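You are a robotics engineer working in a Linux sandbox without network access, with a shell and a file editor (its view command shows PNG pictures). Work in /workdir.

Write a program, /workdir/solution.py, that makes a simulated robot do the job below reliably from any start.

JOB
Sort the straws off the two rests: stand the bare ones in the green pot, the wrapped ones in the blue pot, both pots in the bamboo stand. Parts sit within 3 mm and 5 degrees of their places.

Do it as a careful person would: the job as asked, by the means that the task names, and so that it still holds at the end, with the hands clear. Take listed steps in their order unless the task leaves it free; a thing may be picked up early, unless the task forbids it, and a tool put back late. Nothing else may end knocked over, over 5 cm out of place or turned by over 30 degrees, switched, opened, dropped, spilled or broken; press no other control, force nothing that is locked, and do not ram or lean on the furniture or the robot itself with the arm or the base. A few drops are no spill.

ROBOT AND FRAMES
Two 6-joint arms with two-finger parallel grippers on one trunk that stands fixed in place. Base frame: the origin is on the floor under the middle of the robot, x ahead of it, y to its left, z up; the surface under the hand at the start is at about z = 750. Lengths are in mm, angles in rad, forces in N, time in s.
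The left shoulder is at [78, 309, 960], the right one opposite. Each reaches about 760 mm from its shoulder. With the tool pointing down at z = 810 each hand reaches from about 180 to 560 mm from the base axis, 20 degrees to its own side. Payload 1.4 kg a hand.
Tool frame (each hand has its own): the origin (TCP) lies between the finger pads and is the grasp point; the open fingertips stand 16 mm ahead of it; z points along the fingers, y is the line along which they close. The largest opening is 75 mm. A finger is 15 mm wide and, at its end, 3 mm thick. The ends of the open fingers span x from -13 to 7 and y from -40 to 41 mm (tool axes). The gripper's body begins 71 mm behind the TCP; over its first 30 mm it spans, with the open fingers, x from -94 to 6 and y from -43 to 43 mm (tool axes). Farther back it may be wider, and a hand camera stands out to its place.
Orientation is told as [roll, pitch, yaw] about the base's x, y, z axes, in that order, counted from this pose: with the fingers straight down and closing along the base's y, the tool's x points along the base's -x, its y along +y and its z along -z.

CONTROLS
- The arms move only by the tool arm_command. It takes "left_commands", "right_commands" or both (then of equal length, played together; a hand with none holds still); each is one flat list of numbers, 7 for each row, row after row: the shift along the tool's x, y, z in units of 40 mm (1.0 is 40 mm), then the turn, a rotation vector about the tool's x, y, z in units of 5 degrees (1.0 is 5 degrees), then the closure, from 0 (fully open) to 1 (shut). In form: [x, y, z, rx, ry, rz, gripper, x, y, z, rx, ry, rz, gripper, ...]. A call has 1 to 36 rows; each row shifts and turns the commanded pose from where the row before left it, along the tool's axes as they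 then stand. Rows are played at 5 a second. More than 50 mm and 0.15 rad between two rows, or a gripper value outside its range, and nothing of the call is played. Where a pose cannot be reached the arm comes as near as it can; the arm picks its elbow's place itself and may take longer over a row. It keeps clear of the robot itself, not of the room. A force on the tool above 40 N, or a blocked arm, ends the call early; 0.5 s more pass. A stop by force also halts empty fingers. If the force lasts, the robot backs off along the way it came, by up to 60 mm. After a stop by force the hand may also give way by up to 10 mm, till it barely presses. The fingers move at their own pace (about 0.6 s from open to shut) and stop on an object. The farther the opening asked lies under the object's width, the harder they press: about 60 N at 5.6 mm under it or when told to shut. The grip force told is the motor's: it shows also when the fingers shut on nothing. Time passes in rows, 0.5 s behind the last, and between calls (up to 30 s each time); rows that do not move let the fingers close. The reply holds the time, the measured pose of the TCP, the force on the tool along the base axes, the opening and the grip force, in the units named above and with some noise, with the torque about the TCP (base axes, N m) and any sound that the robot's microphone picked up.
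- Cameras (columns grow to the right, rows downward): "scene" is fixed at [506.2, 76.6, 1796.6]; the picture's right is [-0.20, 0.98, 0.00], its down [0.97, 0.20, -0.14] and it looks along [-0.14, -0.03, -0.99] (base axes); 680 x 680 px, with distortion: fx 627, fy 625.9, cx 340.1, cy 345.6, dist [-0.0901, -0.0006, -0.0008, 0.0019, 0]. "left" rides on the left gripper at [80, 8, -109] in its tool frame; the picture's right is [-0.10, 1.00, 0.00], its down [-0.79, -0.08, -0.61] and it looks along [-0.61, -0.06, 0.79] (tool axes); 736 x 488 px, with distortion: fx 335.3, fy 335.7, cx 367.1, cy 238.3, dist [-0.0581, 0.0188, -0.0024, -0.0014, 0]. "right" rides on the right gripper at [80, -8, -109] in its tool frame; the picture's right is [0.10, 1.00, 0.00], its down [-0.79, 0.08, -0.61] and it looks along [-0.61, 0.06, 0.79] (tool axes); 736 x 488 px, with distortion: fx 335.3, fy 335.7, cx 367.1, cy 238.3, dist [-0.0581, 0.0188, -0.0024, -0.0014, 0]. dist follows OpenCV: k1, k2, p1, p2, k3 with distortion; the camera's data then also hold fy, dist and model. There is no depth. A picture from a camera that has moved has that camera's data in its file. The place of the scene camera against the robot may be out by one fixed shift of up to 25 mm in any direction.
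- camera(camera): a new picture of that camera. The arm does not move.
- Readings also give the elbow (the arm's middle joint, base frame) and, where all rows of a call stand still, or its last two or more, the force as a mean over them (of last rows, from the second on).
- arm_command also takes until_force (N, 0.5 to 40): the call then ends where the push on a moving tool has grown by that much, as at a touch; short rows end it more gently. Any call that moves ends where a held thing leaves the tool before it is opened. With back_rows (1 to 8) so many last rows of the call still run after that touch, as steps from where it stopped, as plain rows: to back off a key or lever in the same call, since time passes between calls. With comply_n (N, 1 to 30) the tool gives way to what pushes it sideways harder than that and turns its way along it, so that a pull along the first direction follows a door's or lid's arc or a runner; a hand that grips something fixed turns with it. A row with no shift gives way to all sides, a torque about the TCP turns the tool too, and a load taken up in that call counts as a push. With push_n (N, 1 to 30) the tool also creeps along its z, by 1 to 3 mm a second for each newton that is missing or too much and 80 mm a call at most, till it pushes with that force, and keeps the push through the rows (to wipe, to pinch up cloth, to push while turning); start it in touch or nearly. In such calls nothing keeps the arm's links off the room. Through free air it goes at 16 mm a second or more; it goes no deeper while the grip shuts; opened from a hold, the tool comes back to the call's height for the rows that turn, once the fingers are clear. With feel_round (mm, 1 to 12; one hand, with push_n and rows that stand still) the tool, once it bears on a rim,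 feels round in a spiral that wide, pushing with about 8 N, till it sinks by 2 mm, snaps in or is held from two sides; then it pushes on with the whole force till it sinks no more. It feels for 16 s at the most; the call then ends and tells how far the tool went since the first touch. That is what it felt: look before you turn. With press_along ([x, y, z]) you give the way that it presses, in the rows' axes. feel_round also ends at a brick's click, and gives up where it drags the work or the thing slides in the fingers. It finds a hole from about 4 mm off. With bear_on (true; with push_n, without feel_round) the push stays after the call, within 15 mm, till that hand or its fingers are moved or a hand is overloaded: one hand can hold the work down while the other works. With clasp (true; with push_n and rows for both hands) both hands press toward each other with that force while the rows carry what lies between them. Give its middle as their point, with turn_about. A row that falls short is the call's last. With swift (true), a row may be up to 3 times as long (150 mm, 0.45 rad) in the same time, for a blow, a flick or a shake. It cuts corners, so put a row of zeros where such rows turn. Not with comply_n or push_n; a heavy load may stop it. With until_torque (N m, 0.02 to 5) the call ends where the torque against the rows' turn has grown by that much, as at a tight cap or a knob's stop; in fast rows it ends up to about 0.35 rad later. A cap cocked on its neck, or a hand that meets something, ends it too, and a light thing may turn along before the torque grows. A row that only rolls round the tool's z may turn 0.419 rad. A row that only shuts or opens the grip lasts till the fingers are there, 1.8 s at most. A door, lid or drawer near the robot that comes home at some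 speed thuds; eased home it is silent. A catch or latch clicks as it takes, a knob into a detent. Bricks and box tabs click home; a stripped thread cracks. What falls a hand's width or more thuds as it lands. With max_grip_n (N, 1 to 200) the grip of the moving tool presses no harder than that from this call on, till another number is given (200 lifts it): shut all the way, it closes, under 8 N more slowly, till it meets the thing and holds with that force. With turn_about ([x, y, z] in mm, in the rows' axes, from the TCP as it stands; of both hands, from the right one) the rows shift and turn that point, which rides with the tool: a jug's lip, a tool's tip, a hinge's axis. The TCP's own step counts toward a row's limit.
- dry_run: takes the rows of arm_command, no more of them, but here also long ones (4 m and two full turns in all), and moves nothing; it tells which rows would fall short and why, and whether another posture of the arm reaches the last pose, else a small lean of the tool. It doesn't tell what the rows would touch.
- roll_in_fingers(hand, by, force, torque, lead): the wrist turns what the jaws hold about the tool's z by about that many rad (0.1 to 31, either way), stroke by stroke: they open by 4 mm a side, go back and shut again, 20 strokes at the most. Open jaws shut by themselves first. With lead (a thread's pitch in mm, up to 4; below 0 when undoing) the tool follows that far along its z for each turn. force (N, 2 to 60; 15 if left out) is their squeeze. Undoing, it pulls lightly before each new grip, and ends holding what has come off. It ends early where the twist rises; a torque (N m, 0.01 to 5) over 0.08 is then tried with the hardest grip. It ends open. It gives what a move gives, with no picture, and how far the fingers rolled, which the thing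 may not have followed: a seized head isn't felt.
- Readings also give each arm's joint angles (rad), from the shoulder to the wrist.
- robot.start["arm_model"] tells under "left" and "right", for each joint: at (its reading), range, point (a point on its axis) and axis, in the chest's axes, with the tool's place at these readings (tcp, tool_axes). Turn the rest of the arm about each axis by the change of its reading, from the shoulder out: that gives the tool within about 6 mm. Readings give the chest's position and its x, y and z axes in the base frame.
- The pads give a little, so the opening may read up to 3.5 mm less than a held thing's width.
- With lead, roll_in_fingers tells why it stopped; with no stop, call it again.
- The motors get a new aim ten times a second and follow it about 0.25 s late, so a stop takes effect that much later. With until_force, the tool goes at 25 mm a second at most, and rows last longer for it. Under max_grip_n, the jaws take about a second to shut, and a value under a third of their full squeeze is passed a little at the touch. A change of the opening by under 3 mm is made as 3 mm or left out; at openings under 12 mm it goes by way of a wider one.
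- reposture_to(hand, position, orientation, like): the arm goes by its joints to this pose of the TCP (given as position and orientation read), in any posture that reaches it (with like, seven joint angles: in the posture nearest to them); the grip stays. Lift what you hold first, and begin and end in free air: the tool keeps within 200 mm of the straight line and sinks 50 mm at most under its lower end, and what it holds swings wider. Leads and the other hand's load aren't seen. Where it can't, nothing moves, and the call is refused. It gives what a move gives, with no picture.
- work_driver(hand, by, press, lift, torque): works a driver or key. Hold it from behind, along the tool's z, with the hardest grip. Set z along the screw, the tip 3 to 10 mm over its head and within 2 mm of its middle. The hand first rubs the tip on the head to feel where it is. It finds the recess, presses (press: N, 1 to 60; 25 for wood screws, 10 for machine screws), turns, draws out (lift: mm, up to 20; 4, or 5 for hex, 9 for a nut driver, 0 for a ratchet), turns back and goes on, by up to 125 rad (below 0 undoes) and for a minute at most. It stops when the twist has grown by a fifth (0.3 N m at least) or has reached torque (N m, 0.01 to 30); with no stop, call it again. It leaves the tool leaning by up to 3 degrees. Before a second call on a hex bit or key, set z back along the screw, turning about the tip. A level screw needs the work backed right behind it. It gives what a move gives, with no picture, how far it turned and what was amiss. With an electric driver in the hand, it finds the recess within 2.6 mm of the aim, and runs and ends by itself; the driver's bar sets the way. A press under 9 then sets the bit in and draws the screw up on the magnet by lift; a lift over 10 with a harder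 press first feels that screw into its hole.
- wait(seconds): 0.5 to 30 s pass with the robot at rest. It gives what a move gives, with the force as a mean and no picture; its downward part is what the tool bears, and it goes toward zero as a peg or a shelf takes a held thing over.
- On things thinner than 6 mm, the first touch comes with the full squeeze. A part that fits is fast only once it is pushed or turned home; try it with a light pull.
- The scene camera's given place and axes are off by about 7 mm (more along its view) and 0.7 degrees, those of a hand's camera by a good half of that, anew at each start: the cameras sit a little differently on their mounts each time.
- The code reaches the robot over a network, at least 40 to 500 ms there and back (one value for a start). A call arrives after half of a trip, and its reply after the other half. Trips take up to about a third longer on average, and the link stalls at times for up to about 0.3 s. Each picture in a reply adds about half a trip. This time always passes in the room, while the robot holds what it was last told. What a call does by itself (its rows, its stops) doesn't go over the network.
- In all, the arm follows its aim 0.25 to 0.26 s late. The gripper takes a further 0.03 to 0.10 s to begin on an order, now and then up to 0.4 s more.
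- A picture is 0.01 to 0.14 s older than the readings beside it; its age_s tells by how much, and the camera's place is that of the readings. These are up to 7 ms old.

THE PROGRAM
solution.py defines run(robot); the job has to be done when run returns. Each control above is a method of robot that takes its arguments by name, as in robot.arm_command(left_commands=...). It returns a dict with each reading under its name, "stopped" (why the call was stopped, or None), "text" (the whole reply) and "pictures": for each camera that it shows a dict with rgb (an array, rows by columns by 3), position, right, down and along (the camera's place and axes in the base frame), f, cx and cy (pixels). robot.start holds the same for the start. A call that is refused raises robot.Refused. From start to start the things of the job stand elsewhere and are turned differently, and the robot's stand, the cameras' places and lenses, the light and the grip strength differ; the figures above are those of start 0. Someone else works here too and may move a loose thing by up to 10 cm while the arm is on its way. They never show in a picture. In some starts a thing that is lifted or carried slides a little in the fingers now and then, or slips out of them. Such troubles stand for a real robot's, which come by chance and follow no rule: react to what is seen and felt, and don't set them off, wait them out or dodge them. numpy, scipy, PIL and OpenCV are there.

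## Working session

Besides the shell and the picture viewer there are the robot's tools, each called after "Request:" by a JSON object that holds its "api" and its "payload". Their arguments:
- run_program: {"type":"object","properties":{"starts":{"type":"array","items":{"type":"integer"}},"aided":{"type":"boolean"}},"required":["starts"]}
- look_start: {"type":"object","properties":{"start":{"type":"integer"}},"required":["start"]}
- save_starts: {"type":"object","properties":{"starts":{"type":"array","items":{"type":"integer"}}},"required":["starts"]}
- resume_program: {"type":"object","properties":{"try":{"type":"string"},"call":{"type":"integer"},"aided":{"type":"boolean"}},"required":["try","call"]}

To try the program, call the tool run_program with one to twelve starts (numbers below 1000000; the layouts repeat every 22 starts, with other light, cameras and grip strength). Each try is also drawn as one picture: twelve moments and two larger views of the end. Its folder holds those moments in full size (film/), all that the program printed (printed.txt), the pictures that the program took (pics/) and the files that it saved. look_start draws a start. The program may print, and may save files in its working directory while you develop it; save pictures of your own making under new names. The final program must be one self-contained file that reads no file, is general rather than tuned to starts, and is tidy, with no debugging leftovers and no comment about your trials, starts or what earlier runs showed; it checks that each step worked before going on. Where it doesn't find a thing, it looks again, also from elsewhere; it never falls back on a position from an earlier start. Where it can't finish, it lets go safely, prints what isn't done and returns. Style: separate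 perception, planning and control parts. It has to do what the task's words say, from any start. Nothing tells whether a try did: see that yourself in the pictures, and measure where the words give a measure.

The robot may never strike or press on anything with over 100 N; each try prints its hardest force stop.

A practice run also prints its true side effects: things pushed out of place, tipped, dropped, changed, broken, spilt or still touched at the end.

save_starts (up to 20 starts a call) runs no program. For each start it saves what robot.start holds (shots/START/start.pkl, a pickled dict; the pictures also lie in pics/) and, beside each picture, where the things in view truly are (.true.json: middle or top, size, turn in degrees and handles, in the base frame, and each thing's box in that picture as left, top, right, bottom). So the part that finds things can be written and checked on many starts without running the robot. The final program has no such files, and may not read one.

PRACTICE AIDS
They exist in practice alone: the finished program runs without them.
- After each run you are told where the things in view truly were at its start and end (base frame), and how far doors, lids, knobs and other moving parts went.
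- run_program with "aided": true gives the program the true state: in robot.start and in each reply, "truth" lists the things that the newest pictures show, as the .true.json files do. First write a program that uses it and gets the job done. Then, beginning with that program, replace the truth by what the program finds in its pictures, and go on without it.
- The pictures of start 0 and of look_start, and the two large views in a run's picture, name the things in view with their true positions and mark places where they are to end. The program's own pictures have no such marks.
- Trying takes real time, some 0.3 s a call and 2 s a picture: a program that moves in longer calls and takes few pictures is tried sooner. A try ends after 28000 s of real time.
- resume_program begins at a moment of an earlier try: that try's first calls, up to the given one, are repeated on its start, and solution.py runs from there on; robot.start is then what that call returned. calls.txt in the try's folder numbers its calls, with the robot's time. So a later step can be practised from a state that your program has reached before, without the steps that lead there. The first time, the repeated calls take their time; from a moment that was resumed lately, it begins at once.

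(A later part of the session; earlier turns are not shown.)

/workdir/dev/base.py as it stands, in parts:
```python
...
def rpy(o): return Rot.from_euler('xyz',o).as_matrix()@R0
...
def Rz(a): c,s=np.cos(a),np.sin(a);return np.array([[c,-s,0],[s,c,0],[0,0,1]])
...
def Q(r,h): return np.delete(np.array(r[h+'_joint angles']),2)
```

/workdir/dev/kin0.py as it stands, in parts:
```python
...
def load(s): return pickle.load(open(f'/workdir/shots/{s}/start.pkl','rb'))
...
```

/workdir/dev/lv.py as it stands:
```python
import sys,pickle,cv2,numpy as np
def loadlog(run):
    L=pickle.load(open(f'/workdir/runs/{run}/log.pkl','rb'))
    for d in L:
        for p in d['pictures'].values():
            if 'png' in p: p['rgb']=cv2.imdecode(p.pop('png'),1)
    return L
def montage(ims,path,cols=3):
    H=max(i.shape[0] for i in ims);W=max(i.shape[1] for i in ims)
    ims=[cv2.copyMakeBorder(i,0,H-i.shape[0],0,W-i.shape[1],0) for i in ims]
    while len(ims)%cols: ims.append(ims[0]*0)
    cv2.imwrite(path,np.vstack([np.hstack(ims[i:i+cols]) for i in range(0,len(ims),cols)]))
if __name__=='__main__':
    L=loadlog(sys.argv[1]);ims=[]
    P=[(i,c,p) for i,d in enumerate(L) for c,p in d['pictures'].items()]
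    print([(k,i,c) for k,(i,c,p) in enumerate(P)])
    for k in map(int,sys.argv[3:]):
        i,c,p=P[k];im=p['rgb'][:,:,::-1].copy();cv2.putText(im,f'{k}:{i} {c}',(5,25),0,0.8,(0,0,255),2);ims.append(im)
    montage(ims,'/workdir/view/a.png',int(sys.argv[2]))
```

View /workdir/view/a.png

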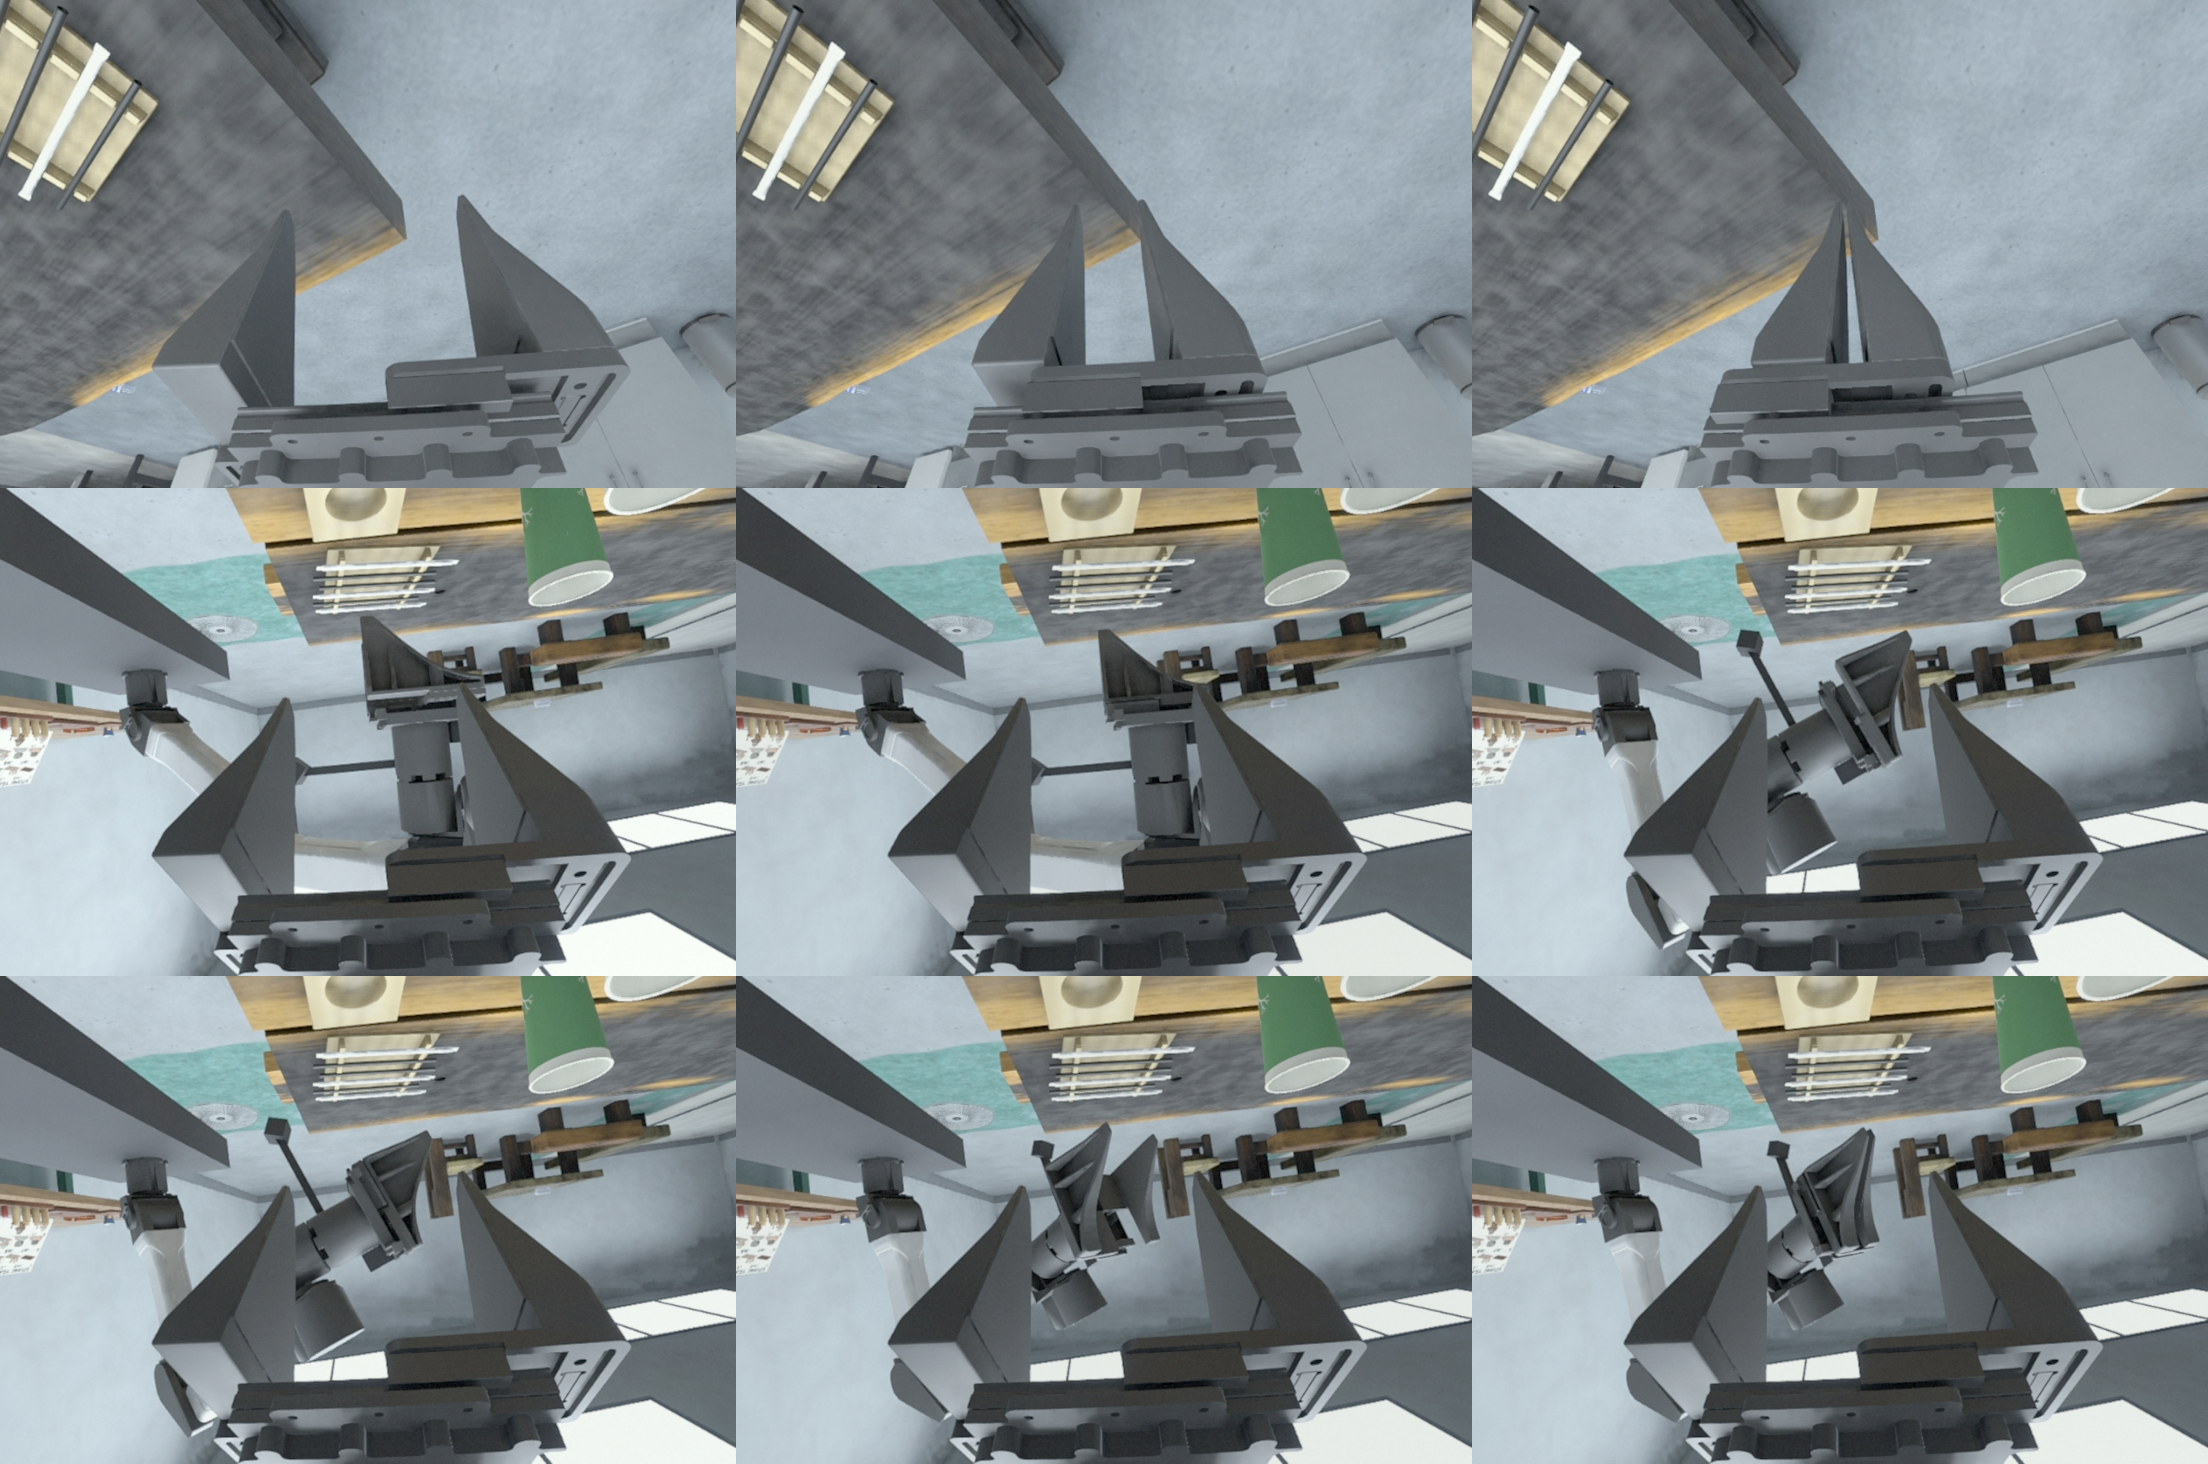

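```bash
cd /workdir; cat > dev/trk.py <<'E'
import sys;sys.path.insert(0,'/workdir/dev')
from base import *
from lv import *
import cv2,json
from scipy.ndimage import map_coordinates
from scipy.optimize import least_squares
def project(c,R,t,P):
    X=(P-t)@R;z=np.maximum(X[...,2],1)
    x=X[...,0]/z;y=X[...,1]/z;k1,k2,p1,p2,k3=c['dist'];r=np.minimum(x*x+y*y,2.5);f=1+k1*r+k2*r*r
    return np.stack([c['f']*(x*f+2*p1*x*y+p2*(r+2*x*x))+c['cx'],c['fy']*(y*f+p1*(r+2*y*y)+2*p2*x*y)+c['cy']],-1)
def campose(c):
    R=np.array([c['right'],c['down'],c['along']]).T;u,s,v=np.linalg.svd(R);return u@v,np.array(c['position'],float)
SH=dict(sl=125,sw=52,sh=30,hy=62.5,hr=32,pl=92,pw=85,ph=5,rv=65,rw=4,rh=22,rb=3.3,rs=4,zs=21.5,foot=28,topr=39,rim=41,rimz=147,band0=7,band1=136)
def seg(a,b,step,bright,ch,grp):
    a,b=np.array(a,float),np.array(b,float);n=step
    s=(np.arange(n)+.5)/n;P=a+s[:,None]*(b-a)
    return np.hstack([P,np.tile((b-a)/np.linalg.norm(b-a),(n,1)),np.tile(bright,(n,1)),np.full((n,1),ch),np.full((n,1),grp)])
def circ(c,r,ang,sign,ch,grp,bright=None):
    o=np.stack([np.cos(ang),np.sin(ang),0*ang],1);n=len(ang)
    return np.hstack([c+r*o,np.stack([-o[:,1],o[:,0],0*ang],1),o*sign if bright is None else np.tile(bright,(n,1)),np.full((n,1),ch),np.full((n,1),grp)])
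def model(kind,S,eye,extra=None):
    E=[]
    if kind=='stand':
        for s in(-1,1):
            E.append(seg([-S['sl']+5,s*S['sw'],S['sh']],[S['sl']-5,s*S['sw'],S['sh']],24,[0,-s,0],0,0 if s*eye[1]<52 else 1))
            E.append(seg([s*S['sl'],-S['sw']+5,S['sh']],[s*S['sl'],S['sw']-5,S['sh']],12,[-s,0,0],0,0 if s*eye[0]<125 else 1))
            E.append(circ([s*S['hy'],0,S['sh']],S['hr'],np.arange(32)*np.pi/16,1,0,2))
    if kind=='rest':
        for s in(-1,1):
            if s*eye[1]<85:E.append(seg([-85,s*S['pw'],S['ph']],[85,s*S['pw'],S['ph']],18,[0,-s,0],0,3))
            else:E.append(seg([-85,s*S['pw'],S['ph']],[85,s*S['pw'],S['ph']],18,[0,-s,0],0,4))
            E.append(seg([s*S['pl'],-50,S['ph']],[s*S['pl'],50,S['ph']],8,[-s,0,0],0,3 if s*eye[0]<92 else 4))
            for k in range(-2,3):
                for e in(-1,1): E.append(seg([31*k-6,s*S['rv']+e*S['rw'],S['rh']],[31*k+6,s*S['rv']+e*S['rw'],S['rh']],2,[0,-e,0],0,5))
        for k,w in enumerate(extra):
            u=31*(k-2.5);d=np.array([eye[0]-u,0,eye[2]-21.5]);d/=np.linalg.norm(d);n=np.array([d[2],0,-d[0]])
            for e in(-1,1):
                o=np.array([u,0,S['zs']+.5*w])+e*n*(S['rs'] if w else S['rb'])
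                E.append(seg(o+[0,-45,0],o+[0,45,0],6,n*e*(-1 if w else 1),1 if w else 0,7 if w else 6))
    if kind in('green','blue'):
        ch=2 if kind=='green' else 3
        rad=lambda z:S['foot']+(S['topr']-S['foot'])*z/148
        a=np.arctan2(eye[1],eye[0]);D=np.hypot(eye[0],eye[1]);q=(28+11*eye[2]/148)/D
        if q<.95:
            h=np.arccos(q)
            for e in(-1,1):
                o=np.array([np.cos(a+e*h),np.sin(a+e*h),0])
                E.append(seg(o*rad(15)+[0,0,15],o*rad(125)+[0,0,125],12,-o,ch,8))
            ang=a+np.linspace(-.7,.7,10)*h
            E.append(circ([0,0,S['band0']],rad(S['band0']),ang,0,ch,9,[0,0,1]))
            if eye[2]<500:E.append(circ([0,0,S['band1']],rad(S['band1']),ang,0,ch,10,[0,0,-1]))
        if eye[2]>200:
            ang=a+np.pi+np.linspace(-1,1,24)*(1.3 if eye[2]<500 else 3)
            E.append(circ([0,0,S['rimz']],S['rim'],ang,-1,1,11))
    return np.vstack(E)
def place(E,pose_):
    R=Rz(pose_[2]);E=E.copy();E[:,:3]=E[:,:3]@R.T+[pose_[0],pose_[1],750];E[:,3:6]=E[:,3:6]@R.T;E[:,6:9]=E[:,6:9]@R.T;return E
def local(p,pose_): return Rz(-pose_[2])@(p-[pose_[0],pose_[1],750])
def channels(rgb):
    f=cv2.GaussianBlur(rgb.astype(np.float32),(0,0),.7);r,g,b=f[...,0],f[...,1],f[...,2]
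    return [(r+g+b)/3,b,2*(g-(r+b)/2*0-np.maximum(r,b)),1.5*(b-r)]
def fingerhull(w):
    out=[]
    for s in(-1,1):
        out.append(np.array([[x,s*(w/2+y),z] for x,y,z in [(7,0,16),(7,4,16),(-13,0,16),(-13,4,16),(4,27,-56),(4,0,-56),(-90,0,-56),(-90,27,-56),(4,27,-66),(-90,27,-66),(-90,0,-66)]]))
    out.append(np.array([[x,y,z] for x in(6,-94) for y in(-50,50) for z in(-56,-100)]))
    return out
def segdist(a,b,c,d):
    u=b-a;v=d-c;w=a-c
    A=(u*u).sum(-1);B=(u*v).sum(-1);C=(v*v).sum(-1)+1e-9;D=(u*w).sum(-1);E=(v*w).sum(-1)
    s=np.clip((B*E-C*D)/(A*C-B*B+1e-9),0,1);t=np.clip((B*s+E)/C,0,1);s=np.clip((B*t-D)/(A+1e-9),0,1)
    return np.linalg.norm(w+s[...,None]*u-t[...,None]*v,axis=-1)
def measure(ch,c,R,t,E,L,mask):
    u=project(c,R,t,E[:,:3]);tg=project(c,R,t,E[:,:3]+E[:,3:6])-u;tg/=np.linalg.norm(tg,axis=1)[:,None]+1e-9
    n=np.stack([-tg[:,1],tg[:,0]],1);n*=np.sign(((project(c,R,t,E[:,:3]+E[:,6:9])-u)*n).sum(1))[:,None]
    H,W=mask.shape;ok=(u[:,0]>4)&(u[:,0]<W-5)&(u[:,1]>4)&(u[:,1]<H-5)&((E[:,:3]-t)@R[:,2]>20)
    ok[ok]=mask[u[ok,1].astype(int),u[ok,0].astype(int)]==0
    s=np.arange(-L-1,L+1.01,.5);pts=u[:,None,None]+s[None,:,None,None]*n[:,None,None]+np.array([-1.5,0,1.5])[None,None,:,None]*tg[:,None,None]
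    prof=np.zeros((len(E),len(s)))
    for k in range(4):
        m=(E[:,9]==k)&ok
        if m.any(): prof[m]=map_coordinates(ch[k],[pts[m][...,1],pts[m][...,0]],order=1,mode='nearest').mean(-1)
    return u,n,ok,s[2:-2],prof[:,4:]-prof[:,:-4]
def peaks(s,G,L):
    Gw=G*np.exp(-.5*(s/L)**2);i=np.clip(Gw.argmax(1),1,len(s)-2);k=np.arange(len(G))
    a,b,c=G[k,i-1],G[k,i],G[k,i+1];good=(b>=a)&(b>=c)&(b>10)
    return s[i]+.5*np.clip(.5*(a-c)/np.minimum(a-2*b+c,-1e-6),-1,1),good
def truth(start):
    o={}
    for s in (start%22,start%22+22):
      if s<40:
        for cam in('scene','left','right'):
            for x in json.load(open(f'/workdir/shots/{s}/pics/000_{cam}.true.json'))['things']: o[(x['name'],*x['centre'])]=x
    out={}
    st=[x for x in o.values() if x['name'].endswith(' straw')]
    for x in o.values():
        p=np.array([*x['centre'][:2],np.radians(x['yaw'])])
        if x['name']=='straw rest':
            l=sorted((local(np.array(y['centre']),p)[0],y['name'][0]=='s') for y in st if np.linalg.norm(np.array(y['centre'][:2])-p[:2])<100)
            out['restL' if p[1]>0 else 'restR']=('rest',p,[int(a[1]) for a in l])
        if 'pot' in x['name']: k=x['name'].split()[0];out[k]=(k,p*[1,1,0],None)
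        if 'stand' in x['name']: out['stand']=('stand',p,None)
    return out
def world(objs,S,eye,vis=None):
    Es=[];ids=[]
    for i,(k,(kind,p,ex)) in enumerate(objs.items()):
        try: E=place(model(kind,S,local(eye if vis is None else vis,p),ex),p)
        except ValueError: continue
        Es.append(E);ids.append(np.full(len(E),i))
    return np.vstack(Es),np.concatenate(ids)
def unhidden(objs,E,ids,t):
    ok=np.ones(len(E),bool)
    for i,(k,(kind,p,ex)) in enumerate(objs.items()):
        if kind in('green','blue'): ok&=(ids==i)|(segdist(E[:,:3],t,np.array([*p[:2],775]),np.array([*p[:2],885]))>46)
        if kind=='rest':
            for u in (-77.5,77.5):
                a,b=[Rz(p[2])@[u,v,21.5]+[*p[:2],750] for v in(-100,100)]
                ok&=(E[:,10]>4)|(segdist(E[:,:3],t,a,b)>6.5)
    return ok
def gmask(c,d,h,w):
    m=np.zeros(c['rgb'].shape[:2],np.uint8)
    if h=='scene': return m
    R,t=campose(c);Rt=rpy(d[h+'_orientation']);p=np.array(d[h+'_position'])
    for H in fingerhull(w): cv2.fillConvexPoly(m,cv2.convexHull(project(c,R,t,H@Rt.T+p).astype(np.int32)),1)
    return cv2.dilate(m,np.ones((21,21),np.uint8))
def track(c,mask,objs,S=SH,R=None,t=None,wide=50):
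    ch=channels(c['rgb'])
    if R is None: R,t=campose(c)
    E,ids=world(objs,S,t);vis=unhidden(objs,E,ids,t)
    def apply(x): return Rot.from_rotvec(x[:3]).as_matrix()@R,t+x[3:]
    def jac(x,n):
        u=project(c,*apply(x),E[:,:3]);h=np.array([1e-4]*3+[.01]*3)
        return np.stack([((project(c,*apply(x+np.eye(6)[i]*h[i]),E[:,:3])-u)*n).sum(1)/h[i] for i in range(6)],1)
    x=np.zeros(6);sig=np.array([.05]*3+[12]*3)
    if wide:
        u,n,ok,s,G=measure(ch,c,R,t,E,wide,mask);ok&=vis
        if ok.sum()<40: return None
        J=jac(x,n)[ok];G=np.clip(G[ok],0,40);rng=np.random.default_rng(0);mu=x.copy();C=np.diag((sig*.7)**2)
        from scipy.ndimage import maximum_filter1d,gaussian_filter1d
        for w in (9,7,5,3,2):
            Gs=gaussian_filter1d(maximum_filter1d(G,2*w+1,axis=1),w,axis=1)
            X=rng.multivariate_normal(mu,C,3000);idx=np.clip(((X@J.T+wide)*2).round().astype(int),0,len(s)-1)
            sc=Gs[np.arange(len(G)),idx].mean(1);top=X[np.argsort(-sc)[:40]];mu=top[:10].mean(0);C=np.cov(top.T)*1.5
        x=mu
    for L in (8,6,4,3,3):
        u,n,ok,s,G=measure(ch,c,*apply(x),E,L,mask);d,good=peaks(s,G,L);good&=ok&vis
        if good.sum()<30: return None
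        J=jac(x,n)[good];dx=np.zeros(6)
        for it in range(5):
            r=d[good]-J@dx;w=1/(1+(r/(L/4))**2)
            A=J.T@(J*w[:,None])+np.diag(1/sig**2);dx=np.linalg.solve(A,J.T@(w*d[good])-x/sig**2)
        x=x+dx
    r=d[good]-J@dx
    return dict(R=apply(x)[0],t=apply(x)[1],x=x,n=int((abs(r)<1.2).sum()),nv=int((ok&vis).sum()),good=good,uv=(u+d[:,None]*n),nrm=n,vis=t,E=E,ids=ids,show=ok&vis,cov=np.linalg.inv(A))
def draw(c,res):
    im=c['rgb'][:,:,::-1].copy()
    if res:
        u=project(c,res['R'],res['t'],res['E'][:,:3])
        for p,g,s,m,n in zip(u,res['good'],res['show'],res['uv'],res['nrm']):
            if s: cv2.circle(im,tuple((p*8).astype(int)),10,(0,255,0) if g and abs((m-p)@n)<1.2 else (0,0,255),-1,cv2.LINE_AA,3)
    return im
if __name__=='__main__':
    allr=[];ims=[]
    for run,st in (('005_start0',0),('005_start8',8),('005_start14',14)):
        L=loadlog(run);objs=truth(st)
        if 'stand' not in objs: objs['stand']=('stand',np.array([445,20,-np.pi/2]),None)
        for i,d in enumerate(L):
            if 'left_position' in d: last=d
            for h,c in d['pictures'].items():
                if d['tag'] not in('c','start'): continue
                res=track(c,gmask(c,last,h,75),objs,wide=50 if h!='scene' else 25)
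                if st==8 and h=='left': ims.append(draw(c,res))
                if res is None: print(st,i,h,'none');continue
                if h!='scene':
                    R,t=campose(c);p=np.array(last[h+'_position']);dp=res['R']@R.T@(p-t)+res['t']-p
                    print(st,i,h,res['n'],res['nv'],'rot',np.degrees(res['x'][:3]),'dcam',res['x'][3:],'dtcp',dp,Q(last,h))
                    res['q']=Q(last,h);res['p']=p;res['Rt']=rpy(last[h+'_orientation'])
                else: print(st,i,h,res['n'],res['nv'],np.degrees(res['x'][:3]),res['x'][3:])
                res.update(start=st,i=i,h=h,c={k:v for k,v in c.items() if k!='rgb'},objs=objs);allr.append(res)
    montage(ims[1:13],'/workdir/view/a.png',3);pickle.dump(allr,open('/workdir/dev/res1.pkl','wb'))
E
time python3 dev/trk.py | sort -k1,1n -k3,3 -s
```

```text
0 0 left 204 251 rot [ 0.18  0.56 -2.04] dcam [-0.69  4.52  4.34] dtcp [-2.04  2.04  3.54] [-0.46  0.09  1.77  1.29  1.58 -0.45]
0 14 left 265 332 rot [ 0.84  0.14 -2.12] dcam [0.64 5.   3.27] dtcp [-0.41  3.71  2.77] [ 0.02  0.15  1.74  1.24  1.57 -0.14]
0 17 left 327 401 rot [ 1.19 -0.3  -2.24] dcam [1.64 4.37 2.73] dtcp [0.82 3.75 2.38] [ 0.29  0.48  1.3   1.35  1.57 -0.06]
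0 20 left 210 254 rot [ 1.36 -0.17 -2.24] dcam [3.74 5.7  2.07] dtcp [2.04 5.29 1.07] [ 0.47  0.53  1.46  1.07  1.57 -0.05]
0 23 left 151 199 rot [ 0.91 -0.09 -2.04] dcam [8.37 5.34 1.01] dtcp [ 5.5   6.16 -0.31] [ 0.51  0.51  1.49  1.07  1.52 -0.7 ]
0 26 left 214 286 rot [ 1.69  0.2  -2.35] dcam [-2.89  4.61  0.65] dtcp [-2.32  4.04  1.01] [0.36 0.48 1.53 1.06 1.63 0.71]
0 29 left 147 188 rot [ 0.87 -0.15 -2.04] dcam [-1.72  5.33  2.3 ] dtcp [-1.69  4.09  2.4 ] [0.   0.65 1.44 1.04 1.58 0.01]
0 32 left 104 145 rot [ 1.13  0.52 -1.86] dcam [-0.24  4.38  1.88] dtcp [-1.41  3.51  0.93] [0.   0.82 1.15 1.09 1.57 0.01]
0 35 left 115 169 rot [ 1.09  0.79 -2.09] dcam [1.59 3.9  5.46] dtcp [-0.4   2.9   4.05] [ 0.18  0.54  1.67  0.82  1.9  -0.35]
0 38 left 291 404 rot [ 0.88 -0.3  -1.97] dcam [ 1.18  4.67 -0.52] dtcp [-0.14  3.4  -0.92] [-0.16  0.72  1.39  1.1   1.15 -0.18]
0 41 left 296 391 rot [ 2.17  0.07 -1.59] dcam [1.76 6.5  2.17] dtcp [ 0.01  5.65 -0.24] [ 0.39  0.14  1.83  0.65  1.55 -0.04]
0 44 left 278 397 rot [ 1.97 -0.89 -1.54] dcam [ 0.93  7.86 -2.02] dtcp [ 0.17  6.82 -2.39] [ 0.4  -0.31  2.46  0.47  1.55 -0.03]
0 47 left 332 470 rot [ 2.38 -0.86 -0.9 ] dcam [ 1.07  7.08 -3.56] dtcp [ 0.22  5.64 -4.44] [ 0.38 -0.61  2.78  0.11  1.53 -0.04]
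0 50 left 230 328 rot [ 2.59 -0.51 -0.49] dcam [-0.92  6.73 -3.28] dtcp [-1.42  4.99 -4.1 ] [ 0.36 -0.36  2.8  -0.35  1.66  0.05]
0 53 left 354 446 rot [ 1.43  0.08 -1.75] dcam [-1.14  4.87  1.97] dtcp [-2.35  3.5   0.92] [-0.01 -0.09  1.83  1.06  1.48 -0.25]
0 56 left 206 264 rot [ 0.86  0.26 -2.04] dcam [5.79 1.92 3.84] dtcp [1.86 1.35 2.12] [-0.21  0.68  0.88  1.46  1.25 -1.23]
0 59 left 123 162 rot [ 0.65  0.71 -2.19] dcam [7.03 1.92 2.67] dtcp [2.21 0.98 0.94] [-0.29  0.47  1.62  0.97  1.24 -1.32]
0 62 left 315 393 rot [ 1.08 -0.11 -2.2 ] dcam [2.08 4.86 2.43] dtcp [0.91 4.17 1.89] [ 0.29  0.5   1.27  1.36  1.57 -0.07]
0 65 left 322 404 rot [ 1.62  0.41 -1.44] dcam [0.71 5.3  2.09] dtcp [-0.92  4.06 -0.1 ] [-0.05 -0.04  1.81  0.88  1.39 -0.34]
0 0 right 231 292 rot [ 1.19 -1.36 -0.01] dcam [-7.97  2.17 -0.22] dtcp [-5.4   4.42  1.88] [0.22 0.14 1.7  1.3  1.57 0.21]
0 15 right 264 311 rot [ 1.19 -1.44  0.06] dcam [-7.88  0.33 -0.68] dtcp [-5.2   2.64  1.75] [ 0.02  0.16  1.73  1.25  1.57 -0.15]
0 18 right 316 415 rot [ 1.38 -1.2   0.13] dcam [-7.95  0.2  -1.53] dtcp [-5.77  2.97  0.87] [ 0.29  0.49  1.29  1.36  1.57 -0.06]
0 21 right 241 316 rot [ 1.37 -0.58  0.21] dcam [-6.95 -0.75 -1.38] dtcp [-6.13  1.93  0.61] [ 0.47  0.52  1.46  1.07  1.57 -0.05]
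0 24 right 131 180 rot [ 1.59 -0.12  0.15] dcam [-4.56 -5.05 -2.24] dtcp [-4.58 -2.18  0.23] [ 0.51  0.51  1.49  1.07  1.51 -0.7 ]
0 27 right 200 271 rot [ 1.38 -0.72  0.42] dcam [-5.78  2.17  0.66] dtcp [-4.34  5.26  1.22] [0.36 0.48 1.53 1.06 1.62 0.71]
0 30 right 156 218 rot [ 1.06 -1.1  -0.02] dcam [-6.15 -0.29 -0.61] dtcp [-4.07  1.69  1.08] [-0.    0.66  1.43  1.05  1.57  0.  ]
0 33 right 103 149 rot [ 0.94 -1.43  0.21] dcam [-7.04 -0.58 -1.93] dtcp [-4.56  1.4   0.44] [-0.    0.81  1.15  1.1   1.57 -0.  ]
0 36 right 141 177 rot [ 1.57 -0.89  0.22] dcam [-8.25 -3.   -3.11] dtcp [-6.68  0.2  -1.41] [ 0.18  0.54  1.67  0.82  1.89 -0.36]
0 39 right 291 402 rot [ 0.66 -1.62 -0.05] dcam [-6.81 -0.6  -0.11] dtcp [-4.1   0.42  2.78] [-0.16  0.72  1.39  1.11  1.15 -0.19]
0 42 right 288 408 rot [ 1.06 -0.59  0.69] dcam [-6.27 -0.42 -0.88] dtcp [-6.44  1.86  1.33] [ 0.39  0.15  1.83  0.65  1.54 -0.04]
0 45 right 303 477 rot [ 1.29 -1.33  0.62] dcam [-7.87 -1.23 -3.04] dtcp [-7.29  1.13  0.83] [ 0.39 -0.31  2.46  0.47  1.54 -0.04]
0 48 right 345 500 rot [ 0.84 -1.48  1.07] dcam [-6.83 -0.01 -3.45] dtcp [-7.83  2.32  0.54] [ 0.38 -0.62  2.78  0.12  1.53 -0.04]
0 51 right 225 324 rot [ 0.59 -1.35  1.16] dcam [-6.41  0.58 -2.06] dtcp [-7.66  2.97  1.37] [ 0.37 -0.38  2.8  -0.32  1.66  0.05]
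0 54 right 326 416 rot [ 0.92 -1.39  0.5 ] dcam [-7.66  0.56 -0.73] dtcp [-6.21  2.65  2.45] [-0.01 -0.09  1.81  1.07  1.48 -0.25]
0 57 right 218 270 rot [ 0.75 -1.07  0.52] dcam [-4.63 -3.54 -1.17] dtcp [-4.17 -2.14  1.07] [-0.21  0.69  0.86  1.47  1.24 -1.24]
0 60 right 122 159 rot [ 0.62 -1.11  0.45] dcam [-5.41 -3.77 -1.02] dtcp [-4.75 -2.59  1.01] [-0.29  0.47  1.61  0.98  1.24 -1.32]
0 63 right 301 414 rot [ 1.43 -1.14  0.2 ] dcam [-7.83  0.4  -1.34] dtcp [-5.82  3.35  1.01] [ 0.3   0.49  1.28  1.36  1.57 -0.05]
0 66 right 279 361 rot [ 0.74 -1.28  0.51] dcam [-6.96 -1.2  -0.85] dtcp [-6.18  0.5   2.3 ] [-0.05 -0.04  1.82  0.87  1.39 -0.34]
0 0 scene 472 570 [ 0.01  1.12 -0.2 ] [ -8.36  -6.25 -11.74]
8 0 left 174 217 rot [ 1.66 -2.95 -0.01] dcam [-10.05   1.45  -0.79] dtcp [-4.54  4.53  3.33] [-0.48  0.08  1.77  1.28  1.58 -0.47]
8 14 left 237 325 rot [ 0.3  -3.72 -0.04] dcam [-10.31  -2.32  -2.28] dtcp [-3.44 -1.83  2.89] [ 0.02  0.15  1.74  1.25  1.57 -0.14]
8 17 left 344 440 rot [-0.51 -3.78 -0.12] dcam [-12.05  -3.66  -3.48] dtcp [-5.12 -4.75  1.87] [ 0.29  0.5   1.28  1.36  1.57 -0.06]
8 20 left 183 248 rot [-0.91 -3.76 -0.17] dcam [-12.28  -3.94  -3.93] dtcp [-5.95 -5.74  1.91] [ 0.47  0.54  1.45  1.07  1.56 -0.06]
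8 23 left 146 197 rot [-0.59 -2.51  0.22] dcam [-7.91 -1.09  3.95] dtcp [-3.16 -2.03  5.98] [ 0.51  0.52  1.48  1.08  1.52 -0.7 ]
8 26 left 192 273 rot [-0.86 -2.98 -0.27] dcam [-8.35 -5.56 -0.5 ] dtcp [-3.05 -7.5   3.81] [0.36 0.48 1.54 1.06 1.62 0.71]
8 29 left 170 221 rot [ 0.55 -3.4   0.13] dcam [-9.62 -2.8  -1.92] dtcp [-3.28 -1.6   2.94] [-0.    0.66  1.43  1.05  1.58  0.01]
8 32 left 135 184 rot [ 0.55 -3.28  0.06] dcam [-8.64 -3.4  -1.92] dtcp [-2.96 -2.36  3.31] [-0.    0.81  1.15  1.09  1.57  0.  ]
8 35 left 139 188 rot [-0.36 -3.76  0.12] dcam [-12.56  -2.59  -2.94] dtcp [-5.76 -3.06  2.87] [ 0.18  0.54  1.67  0.82  1.89 -0.36]
8 38 left 282 391 rot [ 1.07 -3.33 -0.25] dcam [-8.99 -0.92 -2.15] dtcp [-3.76  0.48  1.69] [-0.16  0.72  1.39  1.11  1.15 -0.18]
8 41 left 280 414 rot [-0.65 -2.97 -0.02] dcam [-8.82 -3.04  1.55] dtcp [-6.14 -3.66  7.9 ] [ 0.39  0.15  1.83  0.64  1.55 -0.04]
8 44 left 351 495 rot [-0.75 -3.26  0.18] dcam [-8.4  -3.78  0.7 ] dtcp [-5.28 -4.09  7.76] [ 0.39 -0.31  2.45  0.48  1.54 -0.04]
8 47 left 339 480 rot [-0.73 -3.72  0.21] dcam [-8.81 -4.05  0.19] dtcp [-8.2  -3.68  8.78] [ 0.37 -0.61  2.77  0.11  1.52 -0.04]
8 50 left 215 333 rot [-0.73 -3.61  0.16] dcam [-9.54 -4.52  1.73] dtcp [-10.55  -3.94  10.32] [ 0.36 -0.36  2.8  -0.33  1.65  0.04]
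8 53 left 373 459 rot [ 0.41 -3.55 -0.06] dcam [-9.17 -1.39 -0.31] dtcp [-4.75 -1.    6.23] [-0.01 -0.08  1.82  1.06  1.48 -0.25]
8 56 left 231 281 rot [ 1.28 -2.84 -0.16] dcam [-5.53  2.74  5.04] dtcp [-2.04  4.29  5.43] [-0.21  0.69  0.88  1.46  1.25 -1.23]
8 59 left 112 158 rot [ 1.45 -2.73 -0.09] dcam [-7.12  4.13  5.53] dtcp [-3.63  6.    5.47] [-0.29  0.47  1.62  0.96  1.24 -1.32]
8 62 left 332 432 rot [-0.49 -3.72 -0.15] dcam [-11.72  -4.05  -3.53] dtcp [-4.89 -5.16  1.69] [ 0.29  0.5   1.27  1.37  1.56 -0.06]
8 65 left 320 409 rot [ 0.58 -3.34  0.07] dcam [-8.44 -0.55  1.57] dtcp [-5.33  0.12  7.8 ] [-0.05 -0.03  1.81  0.88  1.39 -0.35]
8 0 right 141 177 rot [2.19 3.2  0.69] dcam [ 9.03 -1.59  8.88] dtcp [2.69 3.6  5.02] [-0.68  0.07  1.78  1.29  1.58 -0.68]
8 15 right 270 332 rot [-0.76  3.34  0.71] dcam [ 8.05 -4.84  9.11] dtcp [ 1.31 -5.4   4.53] [ 0.03  0.16  1.74  1.24  1.57 -0.14]
8 18 right 266 372 rot [-1.94  3.    0.88] dcam [ 9.38 -5.55  8.35] dtcp [ 3.03 -8.26  3.61] [ 0.29  0.5   1.28  1.36  1.57 -0.06]
8 21 right 196 261 rot [-2.76  2.71  0.7 ] dcam [ 8.96 -7.96  7.74] dtcp [  3.43 -12.13   2.06] [ 0.47  0.54  1.45  1.07  1.57 -0.05]
8 24 right 144 180 rot [-3.1   2.94  0.75] dcam [13.84 -5.49  7.46] dtcp [  7.33 -10.94   1.94] [ 0.52  0.52  1.48  1.08  1.52 -0.7 ]
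8 27 right 148 212 rot [-2.14  2.67  1.11] dcam [ 1.72 -8.17  3.78] dtcp [ -2.65 -10.43   0.81] [0.36 0.48 1.54 1.06 1.63 0.71]
8 30 right 131 173 rot [-0.72  3.58  0.57] dcam [ 6.89 -5.14  8.1 ] dtcp [-0.14 -5.78  3.27] [0.   0.65 1.44 1.04 1.57 0.01]
8 33 right 115 148 rot [-0.39  3.29  0.74] dcam [ 4.08 -5.9   5.46] dtcp [-1.96 -5.5   0.47] [0.   0.82 1.14 1.09 1.57 0.  ]
8 36 right 126 162 rot [-1.31  3.61  0.63] dcam [ 8.75 -4.73  8.66] dtcp [ 1.76 -6.34  3.37] [ 0.18  0.54  1.67  0.82  1.89 -0.35]
8 39 right 290 435 rot [-0.19  3.55  0.97] dcam [ 8.11 -3.79  6.17] dtcp [ 1.14 -2.82  1.29] [-0.16  0.72  1.39  1.1   1.15 -0.18]
8 42 right 296 434 rot [-2.66  3.45  0.47] dcam [ 6.02 -8.44  4.98] dtcp [  1.92 -10.38  -4.1 ] [ 0.39  0.16  1.82  0.65  1.54 -0.04]
8 45 right 205 328 rot [-2.48  2.85  0.56] dcam [ 4.61 -9.68  3.6 ] dtcp [  1.1  -11.22  -4.21] [ 0.39 -0.3   2.45  0.48  1.55 -0.03]
8 48 right 321 505 rot [-2.47  2.76  0.11] dcam [  3.08 -10.14  -2.1 ] dtcp [  2.3  -10.51 -10.53] [ 0.38 -0.61  2.78  0.1   1.53 -0.04]
8 51 right 240 394 rot [-2.37  3.07  0.2 ] dcam [  2.87 -10.77  -3.26] dtcp [  3.27  -9.91 -11.87] [ 0.36 -0.36  2.8  -0.34  1.66  0.04]
8 54 right 345 454 rot [-0.8   3.63  0.58] dcam [ 4.44 -4.84  6.36] dtcp [-0.88 -4.88 -0.71] [-0.01 -0.09  1.83  1.06  1.48 -0.25]
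8 57 right 202 255 rot [0.46 3.21 0.81] dcam [ 6.29 -1.43 -0.57] dtcp [ 0.57 -0.15 -2.39] [-0.21  0.69  0.87  1.46  1.24 -1.23]
8 60 right 116 145 rot [0.22 3.66 0.71] dcam [8.41 1.63 2.04] dtcp [ 2.22  2.5  -0.51] [-0.29  0.47  1.62  0.96  1.24 -1.32]
8 63 right 268 372 rot [-1.91  3.08  0.88] dcam [ 9.38 -5.69  8.26] dtcp [ 2.88 -8.35  3.45] [ 0.29  0.5   1.28  1.36  1.57 -0.06]
8 66 right 348 450 rot [-0.69  3.88  0.48] dcam [ 5.06 -5.01  4.32] dtcp [ 0.64 -4.81 -3.79] [-0.05 -0.04  1.82  0.87  1.38 -0.34]
8 0 scene 488 562 [-0.17 -0.4   0.06] [-2.51 -1.76  5.01]
14 0 left 249 286 rot [-0.33  0.09 -2.41] dcam [2.68 8.25 4.66] dtcp [2.15 4.29 4.59] [-0.44  0.09  1.65  1.4   1.58 -0.44]
14 14 left 239 302 rot [-0.19 -0.22 -2.49] dcam [2.43 7.08 2.84] dtcp [1.86 3.35 3.22] [ 0.03  0.15  1.74  1.24  1.57 -0.14]
14 17 left 329 403 rot [ 0.02 -0.17 -2.6 ] dcam [4.12 5.29 2.73] dtcp [2.76 2.04 2.93] [ 0.29  0.49  1.29  1.36  1.57 -0.06]
14 20 left 204 252 rot [ 0.36 -0.26 -2.61] dcam [4.54 5.17 2.33] dtcp [2.61 2.51 2.33] [ 0.47  0.54  1.44  1.08  1.57 -0.05]
14 23 left 130 177 rot [ 0.3   0.09 -2.36] dcam [9.57 1.75 2.31] dtcp [5.87 1.38 1.82] [ 0.51  0.52  1.48  1.08  1.52 -0.7 ]
14 26 left 196 267 rot [ 0.14  0.33 -2.78] dcam [-1.    7.57  3.58] dtcp [-0.61  3.63  3.13] [0.36 0.48 1.53 1.06 1.62 0.7 ]
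14 29 left 157 222 rot [-0.33 -0.14 -2.52] dcam [1.69 8.78 2.34] dtcp [1.58 4.6  2.58] [0.   0.65 1.44 1.05 1.58 0.01]
14 32 left 131 177 rot [-0.15  0.62 -2.86] dcam [4.86 8.37 3.01] dtcp [3.28 3.68 2.06] [0.   0.82 1.14 1.09 1.57 0.  ]
14 35 left 142 184 rot [ 0.13  0.84 -2.39] dcam [4.44 4.99 5.15] dtcp [2.21 1.79 3.9 ] [ 0.18  0.54  1.67  0.82  1.89 -0.36]
14 38 left 302 423 rot [ 0.05 -0.91 -2.4 ] dcam [ 3.39  7.77 -0.5 ] dtcp [2.64 4.49 0.73] [-0.16  0.72  1.39  1.1   1.15 -0.18]
14 41 left 282 400 rot [ 1.26 -0.05 -2.4 ] dcam [4.52 6.73 4.07] dtcp [2.02 3.48 2.82] [ 0.39  0.15  1.81  0.67  1.55 -0.04]
14 44 left 313 436 rot [ 1.18 -0.77 -2.23] dcam [2.73 8.05 2.18] dtcp [1.12 4.99 2.38] [ 0.38 -0.31  2.44  0.5   1.54 -0.04]
14 47 left 325 474 rot [ 1.89 -1.06 -1.78] dcam [1.93 8.52 1.74] dtcp [0.08 5.13 1.79] [ 0.38 -0.61  2.78  0.11  1.53 -0.04]
14 50 left 243 336 rot [ 2.22 -0.7  -1.43] dcam [-0.27  8.55  2.63] dtcp [-1.56  4.84  2.46] [ 0.35 -0.36  2.81 -0.34  1.65  0.04]
14 53 left 325 422 rot [ 0.71 -0.31 -2.45] dcam [1.61 6.84 3.48] dtcp [0.4  3.2  3.59] [-0.01 -0.09  1.84  1.05  1.48 -0.25]
14 56 left 195 250 rot [ 0.5  -0.16 -2.58] dcam [10.16  2.34  4.88] dtcp [5.81 0.82 4.14] [-0.22  0.69  0.87  1.46  1.24 -1.24]
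14 59 left 121 166 rot [ 0.36 -0.14 -2.69] dcam [9.54 2.56 4.02] dtcp [4.96 0.79 3.5 ] [-0.29  0.46  1.63  0.96  1.24 -1.32]
14 62 left 322 400 rot [-0.   -0.18 -2.53] dcam [4.34 5.7  2.4 ] dtcp [3.03 2.54 2.62] [ 0.29  0.49  1.29  1.36  1.56 -0.06]
14 65 left 307 388 rot [ 1.12 -0.25 -2.16] dcam [1.9  7.27 4.36] dtcp [0.28 4.11 3.89] [-0.05 -0.04  1.81  0.88  1.38 -0.35]
14 0 right 225 281 rot [-0.29  5.19  1.91] dcam [15.4  -4.29  7.12] dtcp [ 4.93 -2.39  0.32] [0.14 0.2  1.62 1.31 1.57 0.13]
14 15 right 228 292 rot [0.37 5.01 1.86] dcam [14.24 -2.83  6.18] dtcp [3.7  0.23 0.03] [ 0.03  0.16  1.74  1.24  1.57 -0.14]
14 18 right 250 369 rot [-1.06  4.89  2.09] dcam [15.24 -4.43  4.84] dtcp [ 4.37 -4.09 -1.48] [ 0.29  0.5   1.27  1.36  1.57 -0.06]
14 21 right 154 216 rot [-2.4   4.6   2.02] dcam [13.61 -5.65  4.49] dtcp [ 3.37 -7.71 -3.03] [ 0.47  0.53  1.45  1.07  1.56 -0.05]
14 24 right 109 144 rot [-2.62  4.86  1.87] dcam [14.95 -3.91  2.2 ] dtcp [ 3.35 -8.13 -3.09] [ 0.51  0.52  1.47  1.08  1.51 -0.7 ]
14 27 right 155 222 rot [-1.53  5.36  2.22] dcam [ 13.07 -10.01   3.6 ] dtcp [ 3.96 -9.75 -3.33] [0.36 0.48 1.53 1.06 1.62 0.7 ]
14 30 right 146 200 rot [0.87 4.59 1.97] dcam [11.59 -5.07  3.81] dtcp [ 2.32 -0.79 -2.06] [-0.01  0.65  1.43  1.05  1.57  0.  ]
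14 33 right 112 159 rot [0.7  5.67 2.07] dcam [13.39 -5.71  3.64] dtcp [ 2.55 -1.42 -4.45] [-0.    0.82  1.14  1.09  1.57  0.  ]
14 36 right 110 164 rot [-0.67  6.05  1.92] dcam [14.78 -3.37  4.25] dtcp [ 2.64 -2.11 -3.95] [ 0.18  0.54  1.67  0.82  1.89 -0.35]
14 39 right 271 434 rot [1.28 4.3  1.83] dcam [14.63 -0.61  4.8 ] dtcp [5.51 3.97 0.44] [-0.16  0.71  1.39  1.1   1.15 -0.18]
14 42 right 285 418 rot [-2.86  5.19  2.03] dcam [12.57 -6.88  3.18] dtcp [ 4.85 -6.29 -9.15] [ 0.39  0.16  1.82  0.65  1.55 -0.04]
14 45 right 213 327 rot [-2.62  4.59  2.05] dcam [10.42 -6.64  1.57] dtcp [ 3.37 -5.7  -9.5 ] [ 0.39 -0.31  2.45  0.5   1.55 -0.03]
14 48 right 292 502 rot [-3.16  4.28  1.41] dcam [ 9.08 -7.39 -3.34] dtcp [  6.28  -5.41 -15.64] [ 0.38 -0.61  2.78  0.12  1.53 -0.04]
14 51 right 220 372 rot [-3.49  4.49  1.44] dcam [ 8.64 -8.22 -5.09] dtcp [  8.13  -4.56 -17.73] [ 0.36 -0.36  2.81 -0.35  1.65  0.04]
14 54 right 330 460 rot [-0.12  5.09  2.08] dcam [10.79 -1.36  3.45] dtcp [ 2.29  2.17 -5.68] [-0.01 -0.09  1.83  1.06  1.47 -0.25]
14 57 right 177 234 rot [1.01 4.56 2.04] dcam [11.12  5.91 -4.32] dtcp [ 1.42  8.87 -6.13] [-0.21  0.68  0.89  1.43  1.25 -1.23]
14 60 right 109 164 rot [1.46 4.67 2.01] dcam [10.94  7.8  -4.03] dtcp [ 1.06 11.28 -4.95] [-0.29  0.48  1.61  0.97  1.24 -1.31]
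14 63 right 241 366 rot [-1.08  4.78  2.09] dcam [14.69 -4.1   4.68] dtcp [ 4.01 -3.8  -1.55] [ 0.29  0.5   1.28  1.36  1.57 -0.06]
14 66 right 314 436 rot [-0.26  5.46  1.83] dcam [11.96 -1.54  2.14] dtcp [ 4.52  1.68 -8.48] [-0.05 -0.04  1.82  0.88  1.38 -0.34]
14 0 scene 465 562 [-0.54  0.19 -0.79] [ -8.32 -10.05   6.49]
real	0m10.689s
user	0m19.573s
sys	0m0.290s
```

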